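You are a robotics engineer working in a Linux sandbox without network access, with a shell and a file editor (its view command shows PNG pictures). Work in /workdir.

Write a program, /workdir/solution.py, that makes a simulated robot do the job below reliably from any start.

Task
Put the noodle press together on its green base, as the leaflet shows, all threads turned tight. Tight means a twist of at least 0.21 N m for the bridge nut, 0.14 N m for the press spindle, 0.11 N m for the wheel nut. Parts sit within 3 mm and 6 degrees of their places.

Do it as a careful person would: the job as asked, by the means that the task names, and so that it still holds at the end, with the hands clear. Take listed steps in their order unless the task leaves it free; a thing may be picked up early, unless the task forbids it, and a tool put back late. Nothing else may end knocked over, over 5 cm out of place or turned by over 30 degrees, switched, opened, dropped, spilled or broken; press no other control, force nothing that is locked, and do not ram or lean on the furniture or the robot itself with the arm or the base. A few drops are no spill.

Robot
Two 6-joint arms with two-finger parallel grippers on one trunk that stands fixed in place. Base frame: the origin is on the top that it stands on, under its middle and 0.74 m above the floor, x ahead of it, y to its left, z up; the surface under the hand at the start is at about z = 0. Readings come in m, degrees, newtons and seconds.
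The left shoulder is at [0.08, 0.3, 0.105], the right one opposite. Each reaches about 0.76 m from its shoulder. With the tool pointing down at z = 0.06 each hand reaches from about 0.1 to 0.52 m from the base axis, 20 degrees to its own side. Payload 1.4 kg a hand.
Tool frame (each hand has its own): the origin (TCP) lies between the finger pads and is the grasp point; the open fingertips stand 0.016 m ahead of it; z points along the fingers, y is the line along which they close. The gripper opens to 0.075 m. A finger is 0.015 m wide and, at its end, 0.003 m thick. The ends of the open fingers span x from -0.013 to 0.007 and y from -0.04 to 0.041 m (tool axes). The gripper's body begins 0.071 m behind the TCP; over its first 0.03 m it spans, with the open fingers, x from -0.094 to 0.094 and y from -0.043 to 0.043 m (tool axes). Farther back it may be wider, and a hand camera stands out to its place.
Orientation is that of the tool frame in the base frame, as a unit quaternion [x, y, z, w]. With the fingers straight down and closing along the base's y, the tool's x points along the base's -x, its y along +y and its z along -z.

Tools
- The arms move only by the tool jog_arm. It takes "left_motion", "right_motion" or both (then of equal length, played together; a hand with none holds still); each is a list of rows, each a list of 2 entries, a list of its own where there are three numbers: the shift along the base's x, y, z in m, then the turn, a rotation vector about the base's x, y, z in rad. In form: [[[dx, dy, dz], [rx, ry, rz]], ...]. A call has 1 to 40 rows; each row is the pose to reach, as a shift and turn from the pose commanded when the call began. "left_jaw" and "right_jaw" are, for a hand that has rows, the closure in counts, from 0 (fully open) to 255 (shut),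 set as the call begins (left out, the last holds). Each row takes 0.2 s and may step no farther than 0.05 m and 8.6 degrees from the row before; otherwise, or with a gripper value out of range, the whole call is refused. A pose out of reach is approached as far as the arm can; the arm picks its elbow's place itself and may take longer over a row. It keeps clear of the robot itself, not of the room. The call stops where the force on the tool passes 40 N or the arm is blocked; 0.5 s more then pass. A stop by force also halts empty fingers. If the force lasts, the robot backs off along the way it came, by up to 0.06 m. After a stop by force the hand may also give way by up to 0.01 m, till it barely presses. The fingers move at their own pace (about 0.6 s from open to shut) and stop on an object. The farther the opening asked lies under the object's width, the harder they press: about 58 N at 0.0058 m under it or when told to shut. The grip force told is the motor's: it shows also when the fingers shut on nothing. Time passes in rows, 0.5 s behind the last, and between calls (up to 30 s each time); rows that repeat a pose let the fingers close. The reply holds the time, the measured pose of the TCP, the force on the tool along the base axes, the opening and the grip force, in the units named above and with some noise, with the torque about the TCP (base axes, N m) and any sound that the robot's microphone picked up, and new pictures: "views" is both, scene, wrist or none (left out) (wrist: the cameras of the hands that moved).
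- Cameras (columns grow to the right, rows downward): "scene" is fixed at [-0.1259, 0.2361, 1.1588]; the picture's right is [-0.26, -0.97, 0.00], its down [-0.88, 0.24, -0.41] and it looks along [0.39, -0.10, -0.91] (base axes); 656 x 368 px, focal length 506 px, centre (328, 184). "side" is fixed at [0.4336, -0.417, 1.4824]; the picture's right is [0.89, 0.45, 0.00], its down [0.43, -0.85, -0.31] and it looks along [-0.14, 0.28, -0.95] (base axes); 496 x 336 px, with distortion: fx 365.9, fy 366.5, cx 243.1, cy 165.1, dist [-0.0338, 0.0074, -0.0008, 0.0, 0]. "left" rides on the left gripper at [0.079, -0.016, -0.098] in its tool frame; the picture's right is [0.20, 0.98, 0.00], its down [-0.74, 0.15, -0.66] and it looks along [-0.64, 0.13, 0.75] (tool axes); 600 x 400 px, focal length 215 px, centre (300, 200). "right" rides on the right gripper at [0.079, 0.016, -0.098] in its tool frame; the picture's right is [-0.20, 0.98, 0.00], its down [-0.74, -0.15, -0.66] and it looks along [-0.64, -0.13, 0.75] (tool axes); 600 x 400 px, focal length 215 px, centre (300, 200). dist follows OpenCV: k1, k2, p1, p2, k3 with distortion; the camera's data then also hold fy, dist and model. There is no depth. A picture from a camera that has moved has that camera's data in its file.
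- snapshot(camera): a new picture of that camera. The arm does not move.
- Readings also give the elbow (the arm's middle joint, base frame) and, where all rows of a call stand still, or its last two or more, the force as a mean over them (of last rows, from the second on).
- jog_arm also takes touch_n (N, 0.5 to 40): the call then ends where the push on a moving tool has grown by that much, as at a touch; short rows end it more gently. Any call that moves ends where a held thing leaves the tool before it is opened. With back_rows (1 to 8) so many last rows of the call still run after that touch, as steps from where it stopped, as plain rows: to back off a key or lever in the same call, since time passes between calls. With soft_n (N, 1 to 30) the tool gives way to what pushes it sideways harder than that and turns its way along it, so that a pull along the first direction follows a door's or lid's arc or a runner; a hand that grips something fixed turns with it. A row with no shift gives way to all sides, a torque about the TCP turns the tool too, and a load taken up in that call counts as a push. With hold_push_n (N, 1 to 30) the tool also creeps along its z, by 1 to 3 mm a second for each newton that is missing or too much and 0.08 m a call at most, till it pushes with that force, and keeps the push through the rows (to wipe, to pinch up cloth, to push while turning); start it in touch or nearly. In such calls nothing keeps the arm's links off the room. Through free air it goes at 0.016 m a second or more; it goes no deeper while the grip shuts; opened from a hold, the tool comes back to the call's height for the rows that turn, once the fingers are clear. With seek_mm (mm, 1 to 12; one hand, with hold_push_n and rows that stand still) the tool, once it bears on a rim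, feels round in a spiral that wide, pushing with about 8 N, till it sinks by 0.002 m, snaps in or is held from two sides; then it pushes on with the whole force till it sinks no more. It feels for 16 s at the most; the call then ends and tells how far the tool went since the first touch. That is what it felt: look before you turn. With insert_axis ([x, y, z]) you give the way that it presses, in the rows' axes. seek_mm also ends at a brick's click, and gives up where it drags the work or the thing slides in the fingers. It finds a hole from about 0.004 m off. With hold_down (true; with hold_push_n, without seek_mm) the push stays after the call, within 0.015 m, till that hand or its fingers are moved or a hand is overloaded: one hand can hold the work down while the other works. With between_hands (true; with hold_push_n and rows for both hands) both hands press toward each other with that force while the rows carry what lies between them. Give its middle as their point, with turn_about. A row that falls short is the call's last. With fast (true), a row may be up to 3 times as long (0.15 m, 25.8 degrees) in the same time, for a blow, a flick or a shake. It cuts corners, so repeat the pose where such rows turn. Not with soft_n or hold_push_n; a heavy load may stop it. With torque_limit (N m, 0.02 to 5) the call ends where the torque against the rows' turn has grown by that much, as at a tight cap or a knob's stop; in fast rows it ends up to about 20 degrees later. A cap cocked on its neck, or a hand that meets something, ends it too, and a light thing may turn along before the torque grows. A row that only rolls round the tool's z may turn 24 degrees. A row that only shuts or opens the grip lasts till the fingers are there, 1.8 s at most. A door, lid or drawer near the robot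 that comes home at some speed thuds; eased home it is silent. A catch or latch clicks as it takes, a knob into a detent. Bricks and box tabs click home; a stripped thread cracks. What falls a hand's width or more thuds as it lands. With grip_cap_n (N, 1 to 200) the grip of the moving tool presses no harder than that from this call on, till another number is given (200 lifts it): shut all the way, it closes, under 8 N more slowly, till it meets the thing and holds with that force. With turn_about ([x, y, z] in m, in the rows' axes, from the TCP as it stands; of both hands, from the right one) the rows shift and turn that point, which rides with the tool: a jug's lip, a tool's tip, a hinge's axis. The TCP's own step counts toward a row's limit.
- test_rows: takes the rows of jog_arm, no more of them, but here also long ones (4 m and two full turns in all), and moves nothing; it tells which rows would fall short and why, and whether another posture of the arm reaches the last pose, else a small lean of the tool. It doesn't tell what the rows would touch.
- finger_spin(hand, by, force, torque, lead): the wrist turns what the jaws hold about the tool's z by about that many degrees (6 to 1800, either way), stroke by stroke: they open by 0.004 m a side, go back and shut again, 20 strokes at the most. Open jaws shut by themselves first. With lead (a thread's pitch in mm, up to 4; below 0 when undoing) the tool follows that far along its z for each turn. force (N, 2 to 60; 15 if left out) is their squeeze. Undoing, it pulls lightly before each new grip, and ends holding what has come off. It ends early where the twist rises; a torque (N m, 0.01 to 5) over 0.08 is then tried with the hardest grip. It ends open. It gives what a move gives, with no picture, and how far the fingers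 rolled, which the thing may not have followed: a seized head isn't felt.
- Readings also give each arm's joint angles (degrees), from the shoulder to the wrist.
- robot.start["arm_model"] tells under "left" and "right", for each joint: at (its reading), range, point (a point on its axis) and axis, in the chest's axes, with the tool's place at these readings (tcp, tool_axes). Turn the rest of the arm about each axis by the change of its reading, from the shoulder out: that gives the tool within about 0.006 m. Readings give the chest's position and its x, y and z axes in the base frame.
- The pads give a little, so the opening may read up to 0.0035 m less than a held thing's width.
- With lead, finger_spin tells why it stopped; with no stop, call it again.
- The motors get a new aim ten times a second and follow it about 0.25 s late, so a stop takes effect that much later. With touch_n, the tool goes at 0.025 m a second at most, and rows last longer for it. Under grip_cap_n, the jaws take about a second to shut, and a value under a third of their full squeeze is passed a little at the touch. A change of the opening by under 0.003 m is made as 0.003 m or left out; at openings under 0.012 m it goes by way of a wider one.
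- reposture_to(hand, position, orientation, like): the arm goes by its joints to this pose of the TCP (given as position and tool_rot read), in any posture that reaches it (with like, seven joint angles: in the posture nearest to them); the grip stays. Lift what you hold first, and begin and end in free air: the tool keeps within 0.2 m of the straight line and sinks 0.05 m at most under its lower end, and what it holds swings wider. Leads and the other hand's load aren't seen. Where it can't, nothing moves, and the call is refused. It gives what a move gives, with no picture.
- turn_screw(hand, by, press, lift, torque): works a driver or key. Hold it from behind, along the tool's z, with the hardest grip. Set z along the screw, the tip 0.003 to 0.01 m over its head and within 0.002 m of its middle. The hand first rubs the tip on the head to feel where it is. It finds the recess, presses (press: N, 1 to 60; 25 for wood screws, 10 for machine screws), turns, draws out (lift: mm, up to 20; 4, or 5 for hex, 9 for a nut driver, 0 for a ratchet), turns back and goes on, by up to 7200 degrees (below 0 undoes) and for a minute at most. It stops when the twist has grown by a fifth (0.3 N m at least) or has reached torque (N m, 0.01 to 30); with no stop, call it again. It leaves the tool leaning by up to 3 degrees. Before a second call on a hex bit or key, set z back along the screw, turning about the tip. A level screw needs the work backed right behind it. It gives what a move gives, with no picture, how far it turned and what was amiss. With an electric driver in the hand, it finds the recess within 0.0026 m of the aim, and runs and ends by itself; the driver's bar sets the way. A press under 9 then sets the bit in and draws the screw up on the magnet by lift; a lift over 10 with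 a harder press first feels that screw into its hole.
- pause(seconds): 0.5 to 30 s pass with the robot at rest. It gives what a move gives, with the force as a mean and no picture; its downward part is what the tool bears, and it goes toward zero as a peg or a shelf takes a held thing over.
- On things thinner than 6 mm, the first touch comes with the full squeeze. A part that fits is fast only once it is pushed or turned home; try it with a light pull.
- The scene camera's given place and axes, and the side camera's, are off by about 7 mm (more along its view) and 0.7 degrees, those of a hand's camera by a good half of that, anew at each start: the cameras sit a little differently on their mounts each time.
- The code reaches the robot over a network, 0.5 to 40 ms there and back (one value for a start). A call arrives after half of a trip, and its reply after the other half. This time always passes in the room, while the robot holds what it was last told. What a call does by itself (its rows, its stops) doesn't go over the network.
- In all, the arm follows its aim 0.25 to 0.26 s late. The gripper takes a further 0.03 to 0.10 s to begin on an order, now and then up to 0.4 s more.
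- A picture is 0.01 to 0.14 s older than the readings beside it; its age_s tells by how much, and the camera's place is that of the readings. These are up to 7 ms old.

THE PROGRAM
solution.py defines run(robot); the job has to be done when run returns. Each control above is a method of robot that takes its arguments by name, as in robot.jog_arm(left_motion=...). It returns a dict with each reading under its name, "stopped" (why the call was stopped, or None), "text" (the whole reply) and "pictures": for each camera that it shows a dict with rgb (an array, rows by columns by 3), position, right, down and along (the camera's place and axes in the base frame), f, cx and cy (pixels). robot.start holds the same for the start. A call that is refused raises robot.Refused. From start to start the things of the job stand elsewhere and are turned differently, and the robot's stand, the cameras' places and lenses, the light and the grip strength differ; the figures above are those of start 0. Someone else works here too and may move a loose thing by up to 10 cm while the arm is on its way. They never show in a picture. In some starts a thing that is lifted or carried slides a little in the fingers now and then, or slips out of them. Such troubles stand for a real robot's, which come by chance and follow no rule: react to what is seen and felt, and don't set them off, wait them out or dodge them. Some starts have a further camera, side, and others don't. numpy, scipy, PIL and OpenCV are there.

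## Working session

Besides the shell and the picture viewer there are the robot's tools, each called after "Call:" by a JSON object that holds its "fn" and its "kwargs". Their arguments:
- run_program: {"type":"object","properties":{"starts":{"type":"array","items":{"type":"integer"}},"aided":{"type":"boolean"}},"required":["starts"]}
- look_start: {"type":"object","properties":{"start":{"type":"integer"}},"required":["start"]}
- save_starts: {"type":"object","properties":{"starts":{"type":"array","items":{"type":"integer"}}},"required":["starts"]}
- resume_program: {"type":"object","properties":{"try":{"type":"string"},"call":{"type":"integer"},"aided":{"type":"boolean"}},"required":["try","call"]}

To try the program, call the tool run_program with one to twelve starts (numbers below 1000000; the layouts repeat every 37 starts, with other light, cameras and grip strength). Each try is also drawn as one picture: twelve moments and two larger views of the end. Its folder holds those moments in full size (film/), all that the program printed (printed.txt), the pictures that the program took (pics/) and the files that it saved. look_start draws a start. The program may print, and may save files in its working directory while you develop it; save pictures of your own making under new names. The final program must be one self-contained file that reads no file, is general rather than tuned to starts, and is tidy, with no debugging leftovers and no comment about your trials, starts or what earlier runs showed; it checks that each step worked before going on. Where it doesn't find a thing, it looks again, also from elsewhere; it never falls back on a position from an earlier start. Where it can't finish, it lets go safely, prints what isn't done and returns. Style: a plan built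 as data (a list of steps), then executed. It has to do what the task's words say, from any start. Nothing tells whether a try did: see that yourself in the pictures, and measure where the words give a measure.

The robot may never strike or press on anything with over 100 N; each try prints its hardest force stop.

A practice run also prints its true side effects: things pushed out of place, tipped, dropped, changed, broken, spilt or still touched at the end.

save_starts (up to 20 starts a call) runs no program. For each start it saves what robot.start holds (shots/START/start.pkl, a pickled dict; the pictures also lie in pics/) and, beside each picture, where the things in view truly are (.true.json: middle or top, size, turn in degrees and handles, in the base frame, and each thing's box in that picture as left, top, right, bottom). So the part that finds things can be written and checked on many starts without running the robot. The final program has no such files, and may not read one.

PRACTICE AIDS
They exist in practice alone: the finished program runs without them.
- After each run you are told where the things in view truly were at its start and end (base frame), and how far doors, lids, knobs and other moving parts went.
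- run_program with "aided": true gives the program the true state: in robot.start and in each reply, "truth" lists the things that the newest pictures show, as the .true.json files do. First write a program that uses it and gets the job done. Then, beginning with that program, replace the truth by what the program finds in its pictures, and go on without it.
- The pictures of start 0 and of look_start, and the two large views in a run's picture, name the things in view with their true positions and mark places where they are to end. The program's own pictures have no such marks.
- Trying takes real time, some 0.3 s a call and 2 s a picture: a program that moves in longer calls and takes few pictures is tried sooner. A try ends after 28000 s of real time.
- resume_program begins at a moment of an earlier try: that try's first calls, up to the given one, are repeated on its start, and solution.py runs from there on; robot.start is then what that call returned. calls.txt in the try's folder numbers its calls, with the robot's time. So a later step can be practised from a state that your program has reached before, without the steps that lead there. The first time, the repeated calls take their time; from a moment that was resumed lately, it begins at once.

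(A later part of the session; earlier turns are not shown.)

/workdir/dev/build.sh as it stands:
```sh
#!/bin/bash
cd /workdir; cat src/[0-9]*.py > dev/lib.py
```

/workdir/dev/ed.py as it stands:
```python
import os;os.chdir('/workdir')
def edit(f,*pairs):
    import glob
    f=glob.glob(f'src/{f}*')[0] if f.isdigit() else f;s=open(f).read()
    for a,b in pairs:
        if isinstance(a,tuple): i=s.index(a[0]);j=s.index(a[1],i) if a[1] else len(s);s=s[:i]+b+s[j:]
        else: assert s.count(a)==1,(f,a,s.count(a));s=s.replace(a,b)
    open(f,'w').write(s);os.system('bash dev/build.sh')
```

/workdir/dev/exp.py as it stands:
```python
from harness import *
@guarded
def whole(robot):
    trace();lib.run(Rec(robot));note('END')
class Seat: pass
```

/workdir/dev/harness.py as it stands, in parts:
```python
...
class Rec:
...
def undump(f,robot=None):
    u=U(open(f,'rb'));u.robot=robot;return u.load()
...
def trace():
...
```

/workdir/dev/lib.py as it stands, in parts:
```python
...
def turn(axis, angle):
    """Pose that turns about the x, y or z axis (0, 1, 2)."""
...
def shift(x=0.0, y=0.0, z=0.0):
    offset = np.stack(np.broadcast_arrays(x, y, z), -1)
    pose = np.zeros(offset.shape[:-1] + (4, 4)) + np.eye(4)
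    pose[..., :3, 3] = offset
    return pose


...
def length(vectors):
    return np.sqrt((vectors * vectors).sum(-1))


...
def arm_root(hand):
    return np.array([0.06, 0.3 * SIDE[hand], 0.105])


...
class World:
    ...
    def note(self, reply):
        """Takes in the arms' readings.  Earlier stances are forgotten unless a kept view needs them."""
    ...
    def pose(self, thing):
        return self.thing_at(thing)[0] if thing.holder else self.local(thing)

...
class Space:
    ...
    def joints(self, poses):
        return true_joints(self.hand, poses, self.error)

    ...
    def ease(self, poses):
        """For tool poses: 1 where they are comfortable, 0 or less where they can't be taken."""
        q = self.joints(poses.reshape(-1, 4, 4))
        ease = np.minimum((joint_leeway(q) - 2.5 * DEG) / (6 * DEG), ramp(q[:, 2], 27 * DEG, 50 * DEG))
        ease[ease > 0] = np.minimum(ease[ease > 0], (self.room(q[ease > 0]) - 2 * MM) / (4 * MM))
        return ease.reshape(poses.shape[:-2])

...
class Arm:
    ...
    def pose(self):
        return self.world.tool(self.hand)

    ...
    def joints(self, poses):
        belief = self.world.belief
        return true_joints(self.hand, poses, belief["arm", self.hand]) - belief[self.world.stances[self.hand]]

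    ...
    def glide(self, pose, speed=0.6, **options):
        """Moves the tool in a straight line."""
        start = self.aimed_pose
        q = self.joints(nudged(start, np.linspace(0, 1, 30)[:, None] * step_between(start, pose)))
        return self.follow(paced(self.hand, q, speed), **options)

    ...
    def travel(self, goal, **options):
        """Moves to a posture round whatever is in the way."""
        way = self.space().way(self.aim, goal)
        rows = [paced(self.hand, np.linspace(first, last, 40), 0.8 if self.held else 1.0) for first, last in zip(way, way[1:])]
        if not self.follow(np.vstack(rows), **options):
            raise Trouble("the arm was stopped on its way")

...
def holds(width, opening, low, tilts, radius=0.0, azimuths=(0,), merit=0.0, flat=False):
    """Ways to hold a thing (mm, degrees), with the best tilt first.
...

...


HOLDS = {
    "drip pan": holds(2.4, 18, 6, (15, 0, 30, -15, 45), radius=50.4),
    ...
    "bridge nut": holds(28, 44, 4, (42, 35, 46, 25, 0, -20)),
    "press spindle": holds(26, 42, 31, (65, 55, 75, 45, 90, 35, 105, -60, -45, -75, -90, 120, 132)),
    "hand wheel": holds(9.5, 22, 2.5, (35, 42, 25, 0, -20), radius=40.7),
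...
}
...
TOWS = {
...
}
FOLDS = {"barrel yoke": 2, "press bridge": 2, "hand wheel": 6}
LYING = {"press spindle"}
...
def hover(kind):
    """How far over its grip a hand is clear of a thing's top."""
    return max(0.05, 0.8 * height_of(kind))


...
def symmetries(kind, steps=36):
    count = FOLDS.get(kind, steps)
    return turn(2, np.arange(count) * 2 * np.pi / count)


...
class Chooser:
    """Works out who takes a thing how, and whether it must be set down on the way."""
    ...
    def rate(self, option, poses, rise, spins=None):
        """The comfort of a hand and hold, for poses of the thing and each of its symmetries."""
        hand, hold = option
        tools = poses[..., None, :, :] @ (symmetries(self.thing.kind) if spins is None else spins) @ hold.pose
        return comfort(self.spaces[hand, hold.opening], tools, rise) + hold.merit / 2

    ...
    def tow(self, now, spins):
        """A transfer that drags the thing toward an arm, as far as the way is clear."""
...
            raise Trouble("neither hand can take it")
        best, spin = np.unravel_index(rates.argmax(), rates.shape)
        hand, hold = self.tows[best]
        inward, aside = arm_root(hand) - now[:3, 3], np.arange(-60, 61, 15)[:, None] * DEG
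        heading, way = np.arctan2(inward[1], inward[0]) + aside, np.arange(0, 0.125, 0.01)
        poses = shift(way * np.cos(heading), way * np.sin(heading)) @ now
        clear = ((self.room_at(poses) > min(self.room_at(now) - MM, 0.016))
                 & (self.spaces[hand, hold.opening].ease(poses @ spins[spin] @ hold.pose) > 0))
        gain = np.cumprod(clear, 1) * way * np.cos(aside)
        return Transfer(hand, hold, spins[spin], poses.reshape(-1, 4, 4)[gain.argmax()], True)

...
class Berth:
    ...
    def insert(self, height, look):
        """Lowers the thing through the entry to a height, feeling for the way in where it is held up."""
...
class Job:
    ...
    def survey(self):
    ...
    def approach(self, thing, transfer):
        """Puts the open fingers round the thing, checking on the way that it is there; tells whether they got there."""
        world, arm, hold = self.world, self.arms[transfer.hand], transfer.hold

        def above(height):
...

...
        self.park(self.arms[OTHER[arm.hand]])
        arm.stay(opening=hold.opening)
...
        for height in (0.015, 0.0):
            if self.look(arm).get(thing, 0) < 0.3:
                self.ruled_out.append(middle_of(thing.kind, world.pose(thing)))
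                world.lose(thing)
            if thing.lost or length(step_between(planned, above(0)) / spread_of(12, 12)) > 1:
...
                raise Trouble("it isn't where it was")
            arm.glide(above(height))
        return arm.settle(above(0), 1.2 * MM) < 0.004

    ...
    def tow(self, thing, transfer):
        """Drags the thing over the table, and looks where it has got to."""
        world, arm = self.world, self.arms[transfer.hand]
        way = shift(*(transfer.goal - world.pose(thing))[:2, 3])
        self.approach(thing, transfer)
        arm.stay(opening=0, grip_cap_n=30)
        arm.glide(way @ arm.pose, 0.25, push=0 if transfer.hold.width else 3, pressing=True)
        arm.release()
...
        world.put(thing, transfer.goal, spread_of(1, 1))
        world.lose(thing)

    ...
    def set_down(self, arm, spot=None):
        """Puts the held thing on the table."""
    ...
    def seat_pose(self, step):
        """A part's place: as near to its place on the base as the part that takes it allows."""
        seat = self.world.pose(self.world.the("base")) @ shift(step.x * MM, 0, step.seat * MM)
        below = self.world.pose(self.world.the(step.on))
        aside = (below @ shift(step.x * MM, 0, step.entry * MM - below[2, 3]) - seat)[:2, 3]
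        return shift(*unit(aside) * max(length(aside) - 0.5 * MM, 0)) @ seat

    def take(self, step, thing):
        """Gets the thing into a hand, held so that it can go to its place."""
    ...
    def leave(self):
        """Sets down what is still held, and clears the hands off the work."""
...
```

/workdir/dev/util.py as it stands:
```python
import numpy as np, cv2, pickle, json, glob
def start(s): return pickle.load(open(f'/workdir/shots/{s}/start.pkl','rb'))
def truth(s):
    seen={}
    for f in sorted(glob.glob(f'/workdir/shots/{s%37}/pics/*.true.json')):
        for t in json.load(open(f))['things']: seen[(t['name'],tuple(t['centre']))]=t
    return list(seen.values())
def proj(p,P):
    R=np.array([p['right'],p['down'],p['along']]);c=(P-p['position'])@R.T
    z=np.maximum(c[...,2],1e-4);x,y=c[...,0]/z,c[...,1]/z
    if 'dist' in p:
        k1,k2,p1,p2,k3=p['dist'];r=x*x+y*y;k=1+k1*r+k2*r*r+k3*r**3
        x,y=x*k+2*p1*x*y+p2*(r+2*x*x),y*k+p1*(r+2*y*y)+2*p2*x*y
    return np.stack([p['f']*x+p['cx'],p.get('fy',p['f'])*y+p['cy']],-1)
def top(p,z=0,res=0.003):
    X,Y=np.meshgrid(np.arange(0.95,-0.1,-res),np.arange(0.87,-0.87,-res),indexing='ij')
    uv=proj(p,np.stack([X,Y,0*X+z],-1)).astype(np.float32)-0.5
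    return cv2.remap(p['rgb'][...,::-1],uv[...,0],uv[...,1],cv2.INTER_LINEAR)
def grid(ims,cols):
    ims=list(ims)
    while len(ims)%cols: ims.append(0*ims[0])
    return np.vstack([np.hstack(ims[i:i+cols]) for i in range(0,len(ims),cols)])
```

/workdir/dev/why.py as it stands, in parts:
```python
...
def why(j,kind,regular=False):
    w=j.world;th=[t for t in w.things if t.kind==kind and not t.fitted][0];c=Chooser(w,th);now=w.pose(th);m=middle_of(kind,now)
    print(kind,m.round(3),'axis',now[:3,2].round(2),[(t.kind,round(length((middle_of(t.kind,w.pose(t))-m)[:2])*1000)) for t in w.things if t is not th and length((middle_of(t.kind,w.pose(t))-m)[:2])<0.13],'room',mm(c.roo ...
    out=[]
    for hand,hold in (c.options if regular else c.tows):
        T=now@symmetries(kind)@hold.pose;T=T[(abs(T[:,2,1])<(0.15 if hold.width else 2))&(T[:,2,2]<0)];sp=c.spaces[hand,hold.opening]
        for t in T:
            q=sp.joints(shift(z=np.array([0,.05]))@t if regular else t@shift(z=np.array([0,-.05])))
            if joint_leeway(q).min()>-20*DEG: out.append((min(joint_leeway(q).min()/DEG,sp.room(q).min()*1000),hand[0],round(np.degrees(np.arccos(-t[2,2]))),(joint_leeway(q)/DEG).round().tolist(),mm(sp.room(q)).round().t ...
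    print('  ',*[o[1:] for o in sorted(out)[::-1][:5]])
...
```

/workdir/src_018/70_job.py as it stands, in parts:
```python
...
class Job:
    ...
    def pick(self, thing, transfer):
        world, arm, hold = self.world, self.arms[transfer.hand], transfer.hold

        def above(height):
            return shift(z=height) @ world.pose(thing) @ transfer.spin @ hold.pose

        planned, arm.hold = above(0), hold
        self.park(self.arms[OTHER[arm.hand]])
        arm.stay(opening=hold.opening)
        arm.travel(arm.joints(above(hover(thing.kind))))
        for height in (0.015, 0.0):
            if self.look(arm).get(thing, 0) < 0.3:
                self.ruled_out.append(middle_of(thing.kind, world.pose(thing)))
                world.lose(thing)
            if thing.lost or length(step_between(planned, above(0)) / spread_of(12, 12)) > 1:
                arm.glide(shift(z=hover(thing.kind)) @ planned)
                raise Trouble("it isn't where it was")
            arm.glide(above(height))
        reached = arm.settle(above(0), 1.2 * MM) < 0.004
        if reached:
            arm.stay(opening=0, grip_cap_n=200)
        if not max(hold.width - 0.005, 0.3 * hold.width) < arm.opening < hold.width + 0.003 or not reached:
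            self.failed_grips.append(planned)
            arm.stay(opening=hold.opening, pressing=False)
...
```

```bash
cd /workdir; export OMP_NUM_THREADS=1; python - <<'E'
import sys; sys.path.insert(0,'dev')
from ed import edit
edit('60',('105, -60, -45, -75, -90, -105, -120, -132))','105, -60, -45, -75, -90, 120, 132))'),
(('# Grips for things that are out','FOLDS = {'),'''# Ways to drag a thing nearer that is out of reach of the holds: by a hole, by the rim, or gripped at a slant.
TOWS = {
    "barrel yoke": hooks(-ROD_X, 0, 7, (40, 44), range(-90, 91, 15), [0]),
    "press bridge": hooks(-ROD_X, 0, 11, (40, 44), range(-90, 91, 15), [0]),
    "hand wheel": hooks(-21, -12, 7, (46, 52, 58), (10, 20, 30, 40, 50), (90, -90)),
    "press spindle": [hold._replace(pose=shift(z=0.039) @ turn(0, slant * DEG) @ shift(z=-0.039) @ hold.pose)
                      for hold in holds(26, 60, 31, (125, -55, 132, -48)) for slant in (25, -25, 42, -42)],
}
'''),
(('def moved(','HOLDS = {'),'''def hooks(x, y, z, tilts, azimuths, rolls):
    """Ways to put the lowest point of the shut fingertips on a point of a thing (mm, degrees)."""
    return [Hold(shift(x * MM, y * MM, z * MM) @ turn(2, azimuth * DEG) @ turn(1, np.pi - tilt * DEG) @ turn(2, roll * DEG)
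                 @ shift(-7 * MM * np.cos(roll * DEG), 0, -13.5 * MM), 0.0, 0.0, 0.0, None)
            for tilt, azimuth, roll in product(tilts, azimuths, rolls)]


'''),
('''        rates = np.array([self.rate(option, now, hover(self.thing.kind)) for option in self.tows])
        if rates.max(initial=-1) < 0:
''','''        backed = shift(z=np.array([[0], [-hover(self.thing.kind)]]))
        rates = np.array([self.spaces[hand, hold.opening].ease(now @ spins @ hold.pose @ backed).min(0) for hand, hold in self.tows])
        if rates.max(initial=0) <= 0:
'''))
edit('70',('''            return shift(z=height) @ world.pose(thing) @ transfer.spin @ hold.pose

''','''            pose = world.pose(thing) @ transfer.spin @ hold.pose
            return pose @ shift(z=-height) if transfer.towed else shift(z=height) @ pose

'''),('''        planned, arm.hold = above(0), hold
''','''        planned, clear, arm.hold = above(0), above(hover(thing.kind)), hold
'''),('arm.travel(arm.joints(above(hover(thing.kind))))','arm.travel(arm.joints(clear))'),('arm.glide(shift(z=hover(thing.kind)) @ planned)','arm.glide(clear)'),
('''        arm.glide(shift(z=hover(thing.kind)) @ arm.pose)
        world.put''','''        arm.glide(arm.pose @ shift(z=-hover(thing.kind)))
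        world.put'''))
edit('dev/plans.py',('a*.6','a*.0'))
edit('dev/why.py',('sp.joints(shift(z=np.array([0,.05]))@t)','sp.joints(shift(z=np.array([0,.05]))@t if regular else t@shift(z=np.array([0,-.05])))'))
E
time timeout 500 python dev/plans.py 10 11 14 15 19 27 28 30 31 33 35 36;python dev/why.py 19:spin "27:hand w" "31:press b"
```

```text
14 | press spindle:r121(tow 120)r105r75
15 | short pillar:r58(e0.4)
19 | press spindle:r-53(tow 120)r65
27 | press bridge:l50(e0.1) | press spindle:r121(e0.4)(tow 119)r105l65 | hand wheel:l-58(e0.0)(tow 119)l-46(e0.0)(tow 119)l42
28 | press spindle:l-59(tow 119)l-60r65
31 | press bridge:l44(e0.4)(tow 119)l40 | bridge nut:r-20(r0.09)l42
33 | wheel nut:r42(r0.12)
35 | press spindle:r55(e0.5)
19 press spindle [ 0.558 -0.609  0.013] axis [0. 1. 0.] [] room 123.8
   ('r', 35, [19.0, 24.0], [6.0, 40.0]) ('r', 42, [35.0, 41.0], [6.0, 25.0]) ('r', 35, [29.0, 36.0], [0.0, 40.0]) ('r', 36, [24.0, 30.0], [-3.0, 36.0]) ('r', 49, [-12.0, -12.0], [-6.0, 22.0])
27 hand wheel [0.808 0.445 0.006] axis [-0. -0.  1.] [] room 221.3
   ('l', 58, [14.0, 16.0], [7.0, 33.0]) ('l', 58, [15.0, 23.0], [7.0, 33.0]) ('l', 58, [13.0, 14.0], [7.0, 33.0]) ('l', 58, [15.0, 22.0], [7.0, 33.0]) ('l', 58, [5.0, 7.0], [7.0, 33.0])
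31 press bridge [0.732 0.255 0.012] axis [0. 0. 1.] [] room 63.9
   ('l', 44, [34.0, 44.0], [15.0, 35.0]) ('l', 44, [24.0, 33.0], [15.0, 40.0]) ('l', 40, [24.0, 34.0], [15.0, 35.0]) ('l', 40, [11.0, 21.0], [15.0, 40.0]) ('l', 40, [16.0, 26.0], [-1.0, 22.0])
real	0m48.827s
user	1m24.594s
sys	0m5.638s
```

```bash
cd /workdir; cat > solution.py <<'E'
import sys; sys.path.insert(0,'/workdir/dev')
from exp import *
@guarded
def run(robot):
    trace();job=Job(Rec(robot));job.survey();s=int(os.getcwd().split('start')[-1])%37;w=job.world
    for i in {27:[15,14,11],31:[11,12],34:[16,14],19:[14],14:[14],28:[14],33:[16,14],29:[12]}[s]:
        step=PLAN[i];note('STEP',i,step.kind)
        thing=min([t for t in w.things if t.kind==step.kind],key=lambda t:length(w.pose(t)[:3,3]-arm_root('right')));job.wanted=thing
        for k in range(3):
            try:
                if not thing.holder: job.take(step,thing)
                note('TAKEN');job.set_down(job.arms[thing.holder]);break
            except Trouble as t: note('TROUBLE',t)
    job.leave();note('END')
E
```

```text
(no output)
```

Call:
{"fn": "run_program", "kwargs": {"starts": [27,31,34,19], "aided": true}}

```text
start 27: the program ran to its end; ended at 264 s after 119 calls; force stops 0; side effects: none; picture: runs/019_start27/film.png
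truly, at the start (base frame, m): drip pan middle [0.317, 0.37, 0.009], turned 139.0 degrees; noodle sieve middle [0.469, 0.537, 0.013], turned -122.0 degrees; barrel yoke middle [0.646, 0.322, 0.008], turned -136.0 degrees; noodle die middle [0.475, -0.023, 0.007], turned 67.0 degrees; dough barrel middle [0.419, -0.252, 0.03], turned 36.0 degrees; wooden plunger middle [0.102, 0.027, 0.04], turned 49.0 degrees; thrust pad middle [0.326, -0.011, 0.009], turned 3.0 degrees; press bridge middle [0.677, 0.183, 0.012], turned -138.0 degrees; short pillar middle [0.382, 0.276, 0.028], turned -125.0 degrees; tall pillar middle [0.236, 0.003, 0.05], turned -135.0 degrees; short pillar middle [0.027, -0.093, 0.028], turned -135.0 degrees; tall pillar middle [0.375, -0.121, 0.05], turned -122.0 degrees; hand wheel middle [0.808, 0.445, 0.006], turned -168.0 degrees; bridge nut middle [0.183, -0.083, 0.01], turned 134.0 degrees; bridge nut middle [0.338, -0.242, 0.01], turned 142.0 degrees; press spindle middle [0.52, 0.035, 0.013], turned 83.0 degrees
truly, at the end (base frame, m): drip pan middle [0.317, 0.37, 0.009], turned 139.0 degrees; noodle sieve middle [0.469, 0.537, 0.013], turned -122.0 degrees; barrel yoke middle [0.646, 0.322, 0.008], turned -136.0 degrees; noodle die middle [0.475, -0.023, 0.007], turned 67.0 degrees; dough barrel middle [0.419, -0.252, 0.03], turned 36.0 degrees; wooden plunger middle [0.102, 0.027, 0.04], turned 49.0 degrees; thrust pad middle [0.326, -0.011, 0.009], turned 3.0 degrees; press bridge middle [0.257, 0.159, 0.012], turned -150.0 degrees; short pillar middle [0.382, 0.276, 0.028], turned -125.0 degrees; tall pillar middle [0.236, 0.003, 0.05], turned -135.0 degrees; short pillar middle [0.027, -0.093, 0.028], turned -135.0 degrees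; tall pillar middle [0.375, -0.121, 0.05], turned -122.0 degrees; hand wheel middle [0.808, 0.445, 0.006], turned -168.0 degrees; bridge nut middle [0.183, -0.083, 0.01], turned 134.0 degrees; bridge nut middle [0.338, -0.242, 0.01], turned 142.0 degrees; press spindle middle [0.295, 0.033, 0.013], turned 59.0 degrees

start 31: the program ran to its end; ended at 265 s after 135 calls; force stops 0; side effects: none; picture: runs/019_start31/film.png
truly, at the start (base frame, m): drip pan middle [0.335, 0.283, 0.009], turned -108.0 degrees; noodle sieve middle [0.452, 0.541, 0.013], turned 130.0 degrees; barrel yoke middle [0.663, 0.309, 0.008], turned -136.0 degrees; noodle die middle [0.125, 0.102, 0.007], turned -114.0 degrees; dough barrel middle [0.23, 0.001, 0.03], turned 73.0 degrees; wooden plunger middle [0.101, -0.098, 0.04], turned -106.0 degrees; thrust pad middle [0.433, -0.251, 0.009], turned -1.0 degrees; press bridge middle [0.732, 0.255, 0.012], turned 34.0 degrees; short pillar middle [0.553, 0.082, 0.028], turned 49.0 degrees; tall pillar middle [0.325, -0.027, 0.05], turned -107.0 degrees; short pillar middle [0.388, -0.188, 0.028], turned 4.0 degrees; tall pillar middle [0.294, -0.096, 0.05], turned -127.0 degrees; hand wheel middle [0.51, 0.37, 0.006], turned -121.0 degrees; bridge nut middle [0.29, 0.055, 0.01], turned -156.0 degrees; bridge nut middle [0.15, -0.293, 0.01], turned -72.0 degrees; press spindle middle [0.21, -0.199, 0.013], turned -36.0 degrees
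truly, at the end (base frame, m): drip pan middle [0.335, 0.283, 0.009], turned -108.0 degrees; noodle sieve middle [0.452, 0.541, 0.013], turned 130.0 degrees; barrel yoke middle [0.663, 0.309, 0.008], turned -136.0 degrees; noodle die middle [0.125, 0.102, 0.007], turned -114.0 degrees; dough barrel middle [0.23, 0.001, 0.03], turned 73.0 degrees; wooden plunger middle [0.101, -0.098, 0.04], turned -106.0 degrees; thrust pad middle [0.433, -0.251, 0.009], turned -1.0 degrees; press bridge middle [0.456, -0.161, 0.012], turned -30.0 degrees; short pillar middle [0.553, 0.082, 0.028], turned 49.0 degrees; tall pillar middle [0.325, -0.027, 0.05], turned -107.0 degrees; short pillar middle [0.388, -0.188, 0.028], turned 4.0 degrees; tall pillar middle [0.294, -0.096, 0.05], turned -127.0 degrees; hand wheel middle [0.51, 0.37, 0.006], turned -121.0 degrees; bridge nut middle [0.29, 0.055, 0.01], turned -156.0 degrees; bridge nut middle [0.257, 0.121, 0.01], turned -3.0 degrees; press spindle middle [0.21, -0.199, 0.013], turned -36.0 degrees

start 34: the program ran to its end; ended at 138 s after 53 calls; force stops 0; side effects: none; picture: runs/019_start34/film.png
truly, at the start (base frame, m): drip pan middle [0.197, 0.046, 0.009], turned -97.0 degrees; noodle sieve middle [0.267, 0.283, 0.013], turned 85.0 degrees; barrel yoke middle [0.399, 0.211, 0.008], turned 89.0 degrees; noodle die middle [0.291, -0.227, 0.007], turned -154.0 degrees; dough barrel middle [0.534, -0.519, 0.03], turned 56.0 degrees; wooden plunger middle [0.179, -0.295, 0.04], turned 178.0 degrees; thrust pad middle [0.387, -0.565, 0.009], turned -101.0 degrees; press bridge middle [0.557, 0.299, 0.012], turned 168.0 degrees; short pillar middle [0.226, -0.509, 0.028], turned 148.0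 degrees; tall pillar middle [0.514, -0.2, 0.05], turned -107.0 degrees; short pillar middle [0.443, -0.237, 0.028], turned 7.0 degrees; tall pillar middle [0.329, -0.354, 0.05], turned -124.0 degrees; hand wheel middle [0.542, 0.463, 0.006], turned 31.0 degrees; bridge nut middle [0.394, -0.387, 0.01], turned 23.0 degrees; bridge nut middle [0.238, -0.1, 0.01], turned -78.0 degrees; press spindle middle [0.498, -0.32, 0.013], turned 166.0 degrees
truly, at the end (base frame, m): drip pan middle [0.197, 0.046, 0.009], turned -97.0 degrees; noodle sieve middle [0.267, 0.283, 0.013], turned 85.0 degrees; barrel yoke middle [0.399, 0.211, 0.008], turned 89.0 degrees; noodle die middle [0.291, -0.227, 0.007], turned -154.0 degrees; dough barrel middle [0.534, -0.519, 0.03], turned 56.0 degrees; wooden plunger middle [0.179, -0.295, 0.04], turned 178.0 degrees; thrust pad middle [0.387, -0.565, 0.009], turned -101.0 degrees; press bridge middle [0.557, 0.299, 0.012], turned 168.0 degrees; short pillar middle [0.226, -0.509, 0.028], turned 148.0 degrees; tall pillar middle [0.513, -0.199, 0.05], turned -107.0 degrees; short pillar middle [0.443, -0.237, 0.028], turned 7.0 degrees; tall pillar middle [0.329, -0.354, 0.05], turned -124.0 degrees; hand wheel middle [0.542, 0.463, 0.006], turned 31.0 degrees; bridge nut middle [0.394, -0.387, 0.01], turned 23.0 degrees; bridge nut middle [0.238, -0.1, 0.01], turned -78.0 degrees; press spindle middle [0.527, -0.221, 0.013], turned 111.0 degrees

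start 19: the program ran to its end; ended at 199 s after 89 calls; force stops 0; side effects: none; picture: runs/019_start19/film.png
truly, at the start (base frame, m): drip pan middle [0.146, 0.082, 0.009], turned -125.0 degrees; noodle sieve middle [0.196, 0.272, 0.013], turned 176.0 degrees; barrel yoke middle [0.441, 0.072, 0.008], turned -153.0 degrees; noodle die middle [0.168, -0.588, 0.007], turned -128.0 degrees; dough barrel middle [0.175, -0.112, 0.03], turned 54.0 degrees; wooden plunger middle [0.376, -0.357, 0.04], turned 100.0 degrees; thrust pad middle [0.238, -0.325, 0.009], turned 161.0 degrees; press bridge middle [0.624, 0.204, 0.012], turned -100.0 degrees; short pillar middle [0.495, -0.157, 0.028], turned 86.0 degrees; tall pillar middle [0.469, -0.233, 0.05], turned -67.0 degrees; short pillar middle [0.281, -0.477, 0.028], turned -104.0 degrees; tall pillar middle [0.362, -0.301, 0.05], turned -101.0 degrees; hand wheel middle [0.42, 0.275, 0.006], turned -30.0 degrees; bridge nut middle [0.498, -0.343, 0.01], turned 69.0 degrees; bridge nut middle [0.296, -0.354, 0.01], turned -55.0 degrees; press spindle middle [0.546, -0.617, 0.013], turned -21.0 degrees
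truly, at the end (base frame, m): drip pan middle [0.146, 0.082, 0.009], turned -125.0 degrees; noodle sieve middle [0.196, 0.272, 0.013], turned 176.0 degrees; barrel yoke middle [0.441, 0.072, 0.008], turned -153.0 degrees; noodle die middle [0.168, -0.588, 0.007], turned -128.0 degrees; dough barrel middle [0.175, -0.112, 0.03], turned 54.0 degrees; wooden plunger middle [0.376, -0.357, 0.04], turned 100.0 degrees; thrust pad middle [0.238, -0.325, 0.009], turned 161.0 degrees; press bridge middle [0.624, 0.204, 0.012], turned -100.0 degrees; short pillar middle [0.495, -0.157, 0.028], turned 86.0 degrees; tall pillar middle [0.469, -0.233, 0.05], turned -67.0 degrees; short pillar middle [0.281, -0.477, 0.028], turned -104.0 degrees; tall pillar middle [0.362, -0.301, 0.05], turned -101.0 degrees; hand wheel middle [0.42, 0.275, 0.006], turned -30.0 degrees; bridge nut middle [0.498, -0.343, 0.01], turned 69.0 degrees; bridge nut middle [0.296, -0.354, 0.01], turned -55.0 degrees; press spindle middle [0.26, -0.003, 0.013], turned 149.0 degrees
```

```bash
cd /workdir; for s in 27 31 34 19; do echo "== $s"; grep -v " look " runs/019_start$s/notes.txt | cut -c1-170; done
```

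```text
== 27
lost []
37 STATE survey t=74
STEP 15 hand wheel
TROUBLE neither hand can reach its place
TROUBLE neither hand can reach its place
TROUBLE neither hand can reach its place
STEP 14 press spindle
37 choose left 120 [0.35 0.46]
46 STATE picked 25.0 t=120
60 choose left 90 
72 STATE picked 25.0 t=170
TAKEN
STEP 11 press bridge
88 choose left 50 
103 STATE picked 26.1 t=229
TAKEN
END
== 31
lost []
37 STATE survey t=73
STEP 11 press bridge
37 TOW left [0.734 0.257] [0.695 0.249]
48 FIND
48 STATE find t=119
50 FOUND [ 0.706  0.245 -0.   ] 1.0 [([0.705, 0.244, 0.012], 0, [0.0, 0.024])]
50 choose left 50 
61 STATE picked 25.3 t=140
TAKEN
STEP 12 bridge nut
80 choose right -20 [ 0.22 -0.28]
93 STATE picked 26.7 t=193
110 choose left 46 
119 STATE picked 27.1 t=232
TAKEN
END
== 34
lost []
37 STATE survey t=73
STEP 16 wheel nut
TROUBLE neither hand can reach its place
TROUBLE neither hand can reach its place
TROUBLE neither hand can reach its place
STEP 14 press spindle
37 choose right 105 [0.15 0.14]
46 STATE picked 25.1 t=117
47 !! stopped in row 6 (right hand): the held thing left the tool; the commanded pose is now the measured one
TROUBLE it slipped out of the fingers
47 FIND
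47 STATE find t=118
52 FOUND [ 0.517 -0.234  0.013] -0.0 [([0.527, -0.221, 0.013], 90, [-0.005, 0.031])]
TROUBLE neither hand can take it
TROUBLE neither hand can take it
END
== 19
lost []
37 STATE survey t=73
STEP 14 press spindle
37 choose right -45 [0.22 0.2 ]
47 STATE picked 25.2 t=117
63 choose left 75 
74 STATE picked 24.8 t=168
TAKEN
END
```

```bash
cd /workdir; export OMP_NUM_THREADS=1; cat > dev/goal.py <<'E'
from plans import *
for d,i in (('019_start27',15),('019_start27',16),('019_start34',16),('019_start34',15),('019_start34',12),('019_start31',16),('019_start19',16)):
    j=undump(f'/workdir/runs/{d}/state0037.pkl');w=j.world;st=PLAN[i];c=Chooser(w,w.the(st.kind));seat=j.seat_pose(st) if st.on=='base' else w.pose(w.the('base'))@shift(z=st.seat*MM)
    print(d,st.kind,seat[:2,3].round(2),[(w.belief['arm',h][3:6]/DEG).round(1) for h in SIDE],end=' ')
    for rise in (0.035,0.02): print([(h[0],tilt(hold),int((c.rate((h,hold),seat,rise,symmetries(None))>0).sum())*10) for h,hold in c.options if tilt(hold)>38],end=' ')
    print()
E
cd dev; python goal.py
```

```text
019_start27 hand wheel [0.43 0.14] [array([4. , 0.1, 0.4]), array([1.4, 1.6, 0.1])] [('l', 42, 100), ('l', 42, 100), ('r', 42, 0), ('r', 42, 0)] [('l', 42, 110), ('l', 42, 100), ('r', 42, 0), ('r', 42, 0)] 
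019_start27 wheel nut [0.43 0.14] [array([4. , 0.1, 0.4]), array([1.4, 1.6, 0.1])] [('l', 42, 90), ('l', 46, 110), ('r', 42, 0), ('r', 46, 0)] [('l', 42, 110), ('l', 46, 110), ('r', 42, 0), ('r', 46, 0)] 
019_start34 wheel nut [ 0.36 -0.05] [array([-0.6,  0.1,  0.1]), array([ 1.1,  0.2, -1.7])] [('l', 42, 40), ('l', 46, 70), ('r', 42, 90), ('r', 46, 90)] [('l', 42, 70), ('l', 46, 90), ('r', 42, 90), ('r', 46, 110)] 
019_start34 hand wheel [ 0.36 -0.05] [array([-0.6,  0.1,  0.1]), array([ 1.1,  0.2, -1.7])] [('l', 42, 60), ('l', 42, 60), ('r', 42, 100), ('r', 42, 100)] [('l', 42, 80), ('l', 42, 70), ('r', 42, 100), ('r', 42, 100)] 
019_start34 bridge nut [0.36 0.03] [array([-0.6,  0.1,  0.1]), array([ 1.1,  0.2, -1.7])] [('l', 42, 110), ('l', 46, 110), ('r', 42, 100), ('r', 46, 110)] [('l', 42, 110), ('l', 46, 120), ('r', 42, 110), ('r', 46, 120)] 
019_start31 wheel nut [0.43 0.14] [array([ 1.6, -0.4, -1.9]), array([-0.9, -0.2, -1.2])] [('l', 42, 90), ('l', 46, 90), ('r', 42, 0), ('r', 46, 0)] [('l', 42, 90), ('l', 46, 110), ('r', 42, 0), ('r', 46, 0)] 
019_start19 wheel nut [ 0.36 -0.15] [array([1. , 1.8, 0.4]), array([-0.1,  2. ,  0.7])] [('l', 42, 0), ('l', 46, 0), ('r', 42, 90), ('r', 46, 100)] [('l', 42, 0), ('l', 46, 0), ('r', 42, 100), ('r', 46, 110)] 
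```

```bash
cd /workdir; ls; wc -l src/*; cat dev/build.sh; cat dev/devsol.py; cat solution.py | head -60
```

```text
cache
dev
pics
runs
shots
solution.py
src
src_018
start0
tab.py
v
    23 src/00_head.py
   153 src/10_geom.py
   224 src/20_shapes.py
   528 src/30_vision.py
   316 src/40_find.py
   257 src/50_motion.py
   225 src/60_plan.py
   148 src/65_berth.py
   423 src/70_job.py
  2297 total
#!/bin/bash
cd /workdir; cat src/[0-9]*.py > dev/lib.py
import sys; sys.path.insert(0,'/workdir/dev')
from exp import *
run = whole
import sys; sys.path.insert(0,'/workdir/dev')
from exp import *
@guarded
def run(robot):
    trace();job=Job(Rec(robot));job.survey();s=int(os.getcwd().split('start')[-1])%37;w=job.world
    for i in {27:[15,14,11],31:[11,12],34:[16,14],19:[14],14:[14],28:[14],33:[16,14],29:[12]}[s]:
        step=PLAN[i];note('STEP',i,step.kind)
        thing=min([t for t in w.things if t.kind==step.kind],key=lambda t:length(w.pose(t)[:3,3]-arm_root('right')));job.wanted=thing
        for k in range(3):
            try:
                if not thing.holder: job.take(step,thing)
                note('TAKEN');job.set_down(job.arms[thing.holder]);break
            except Trouble as t: note('TROUBLE',t)
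    job.leave();note('END')
```

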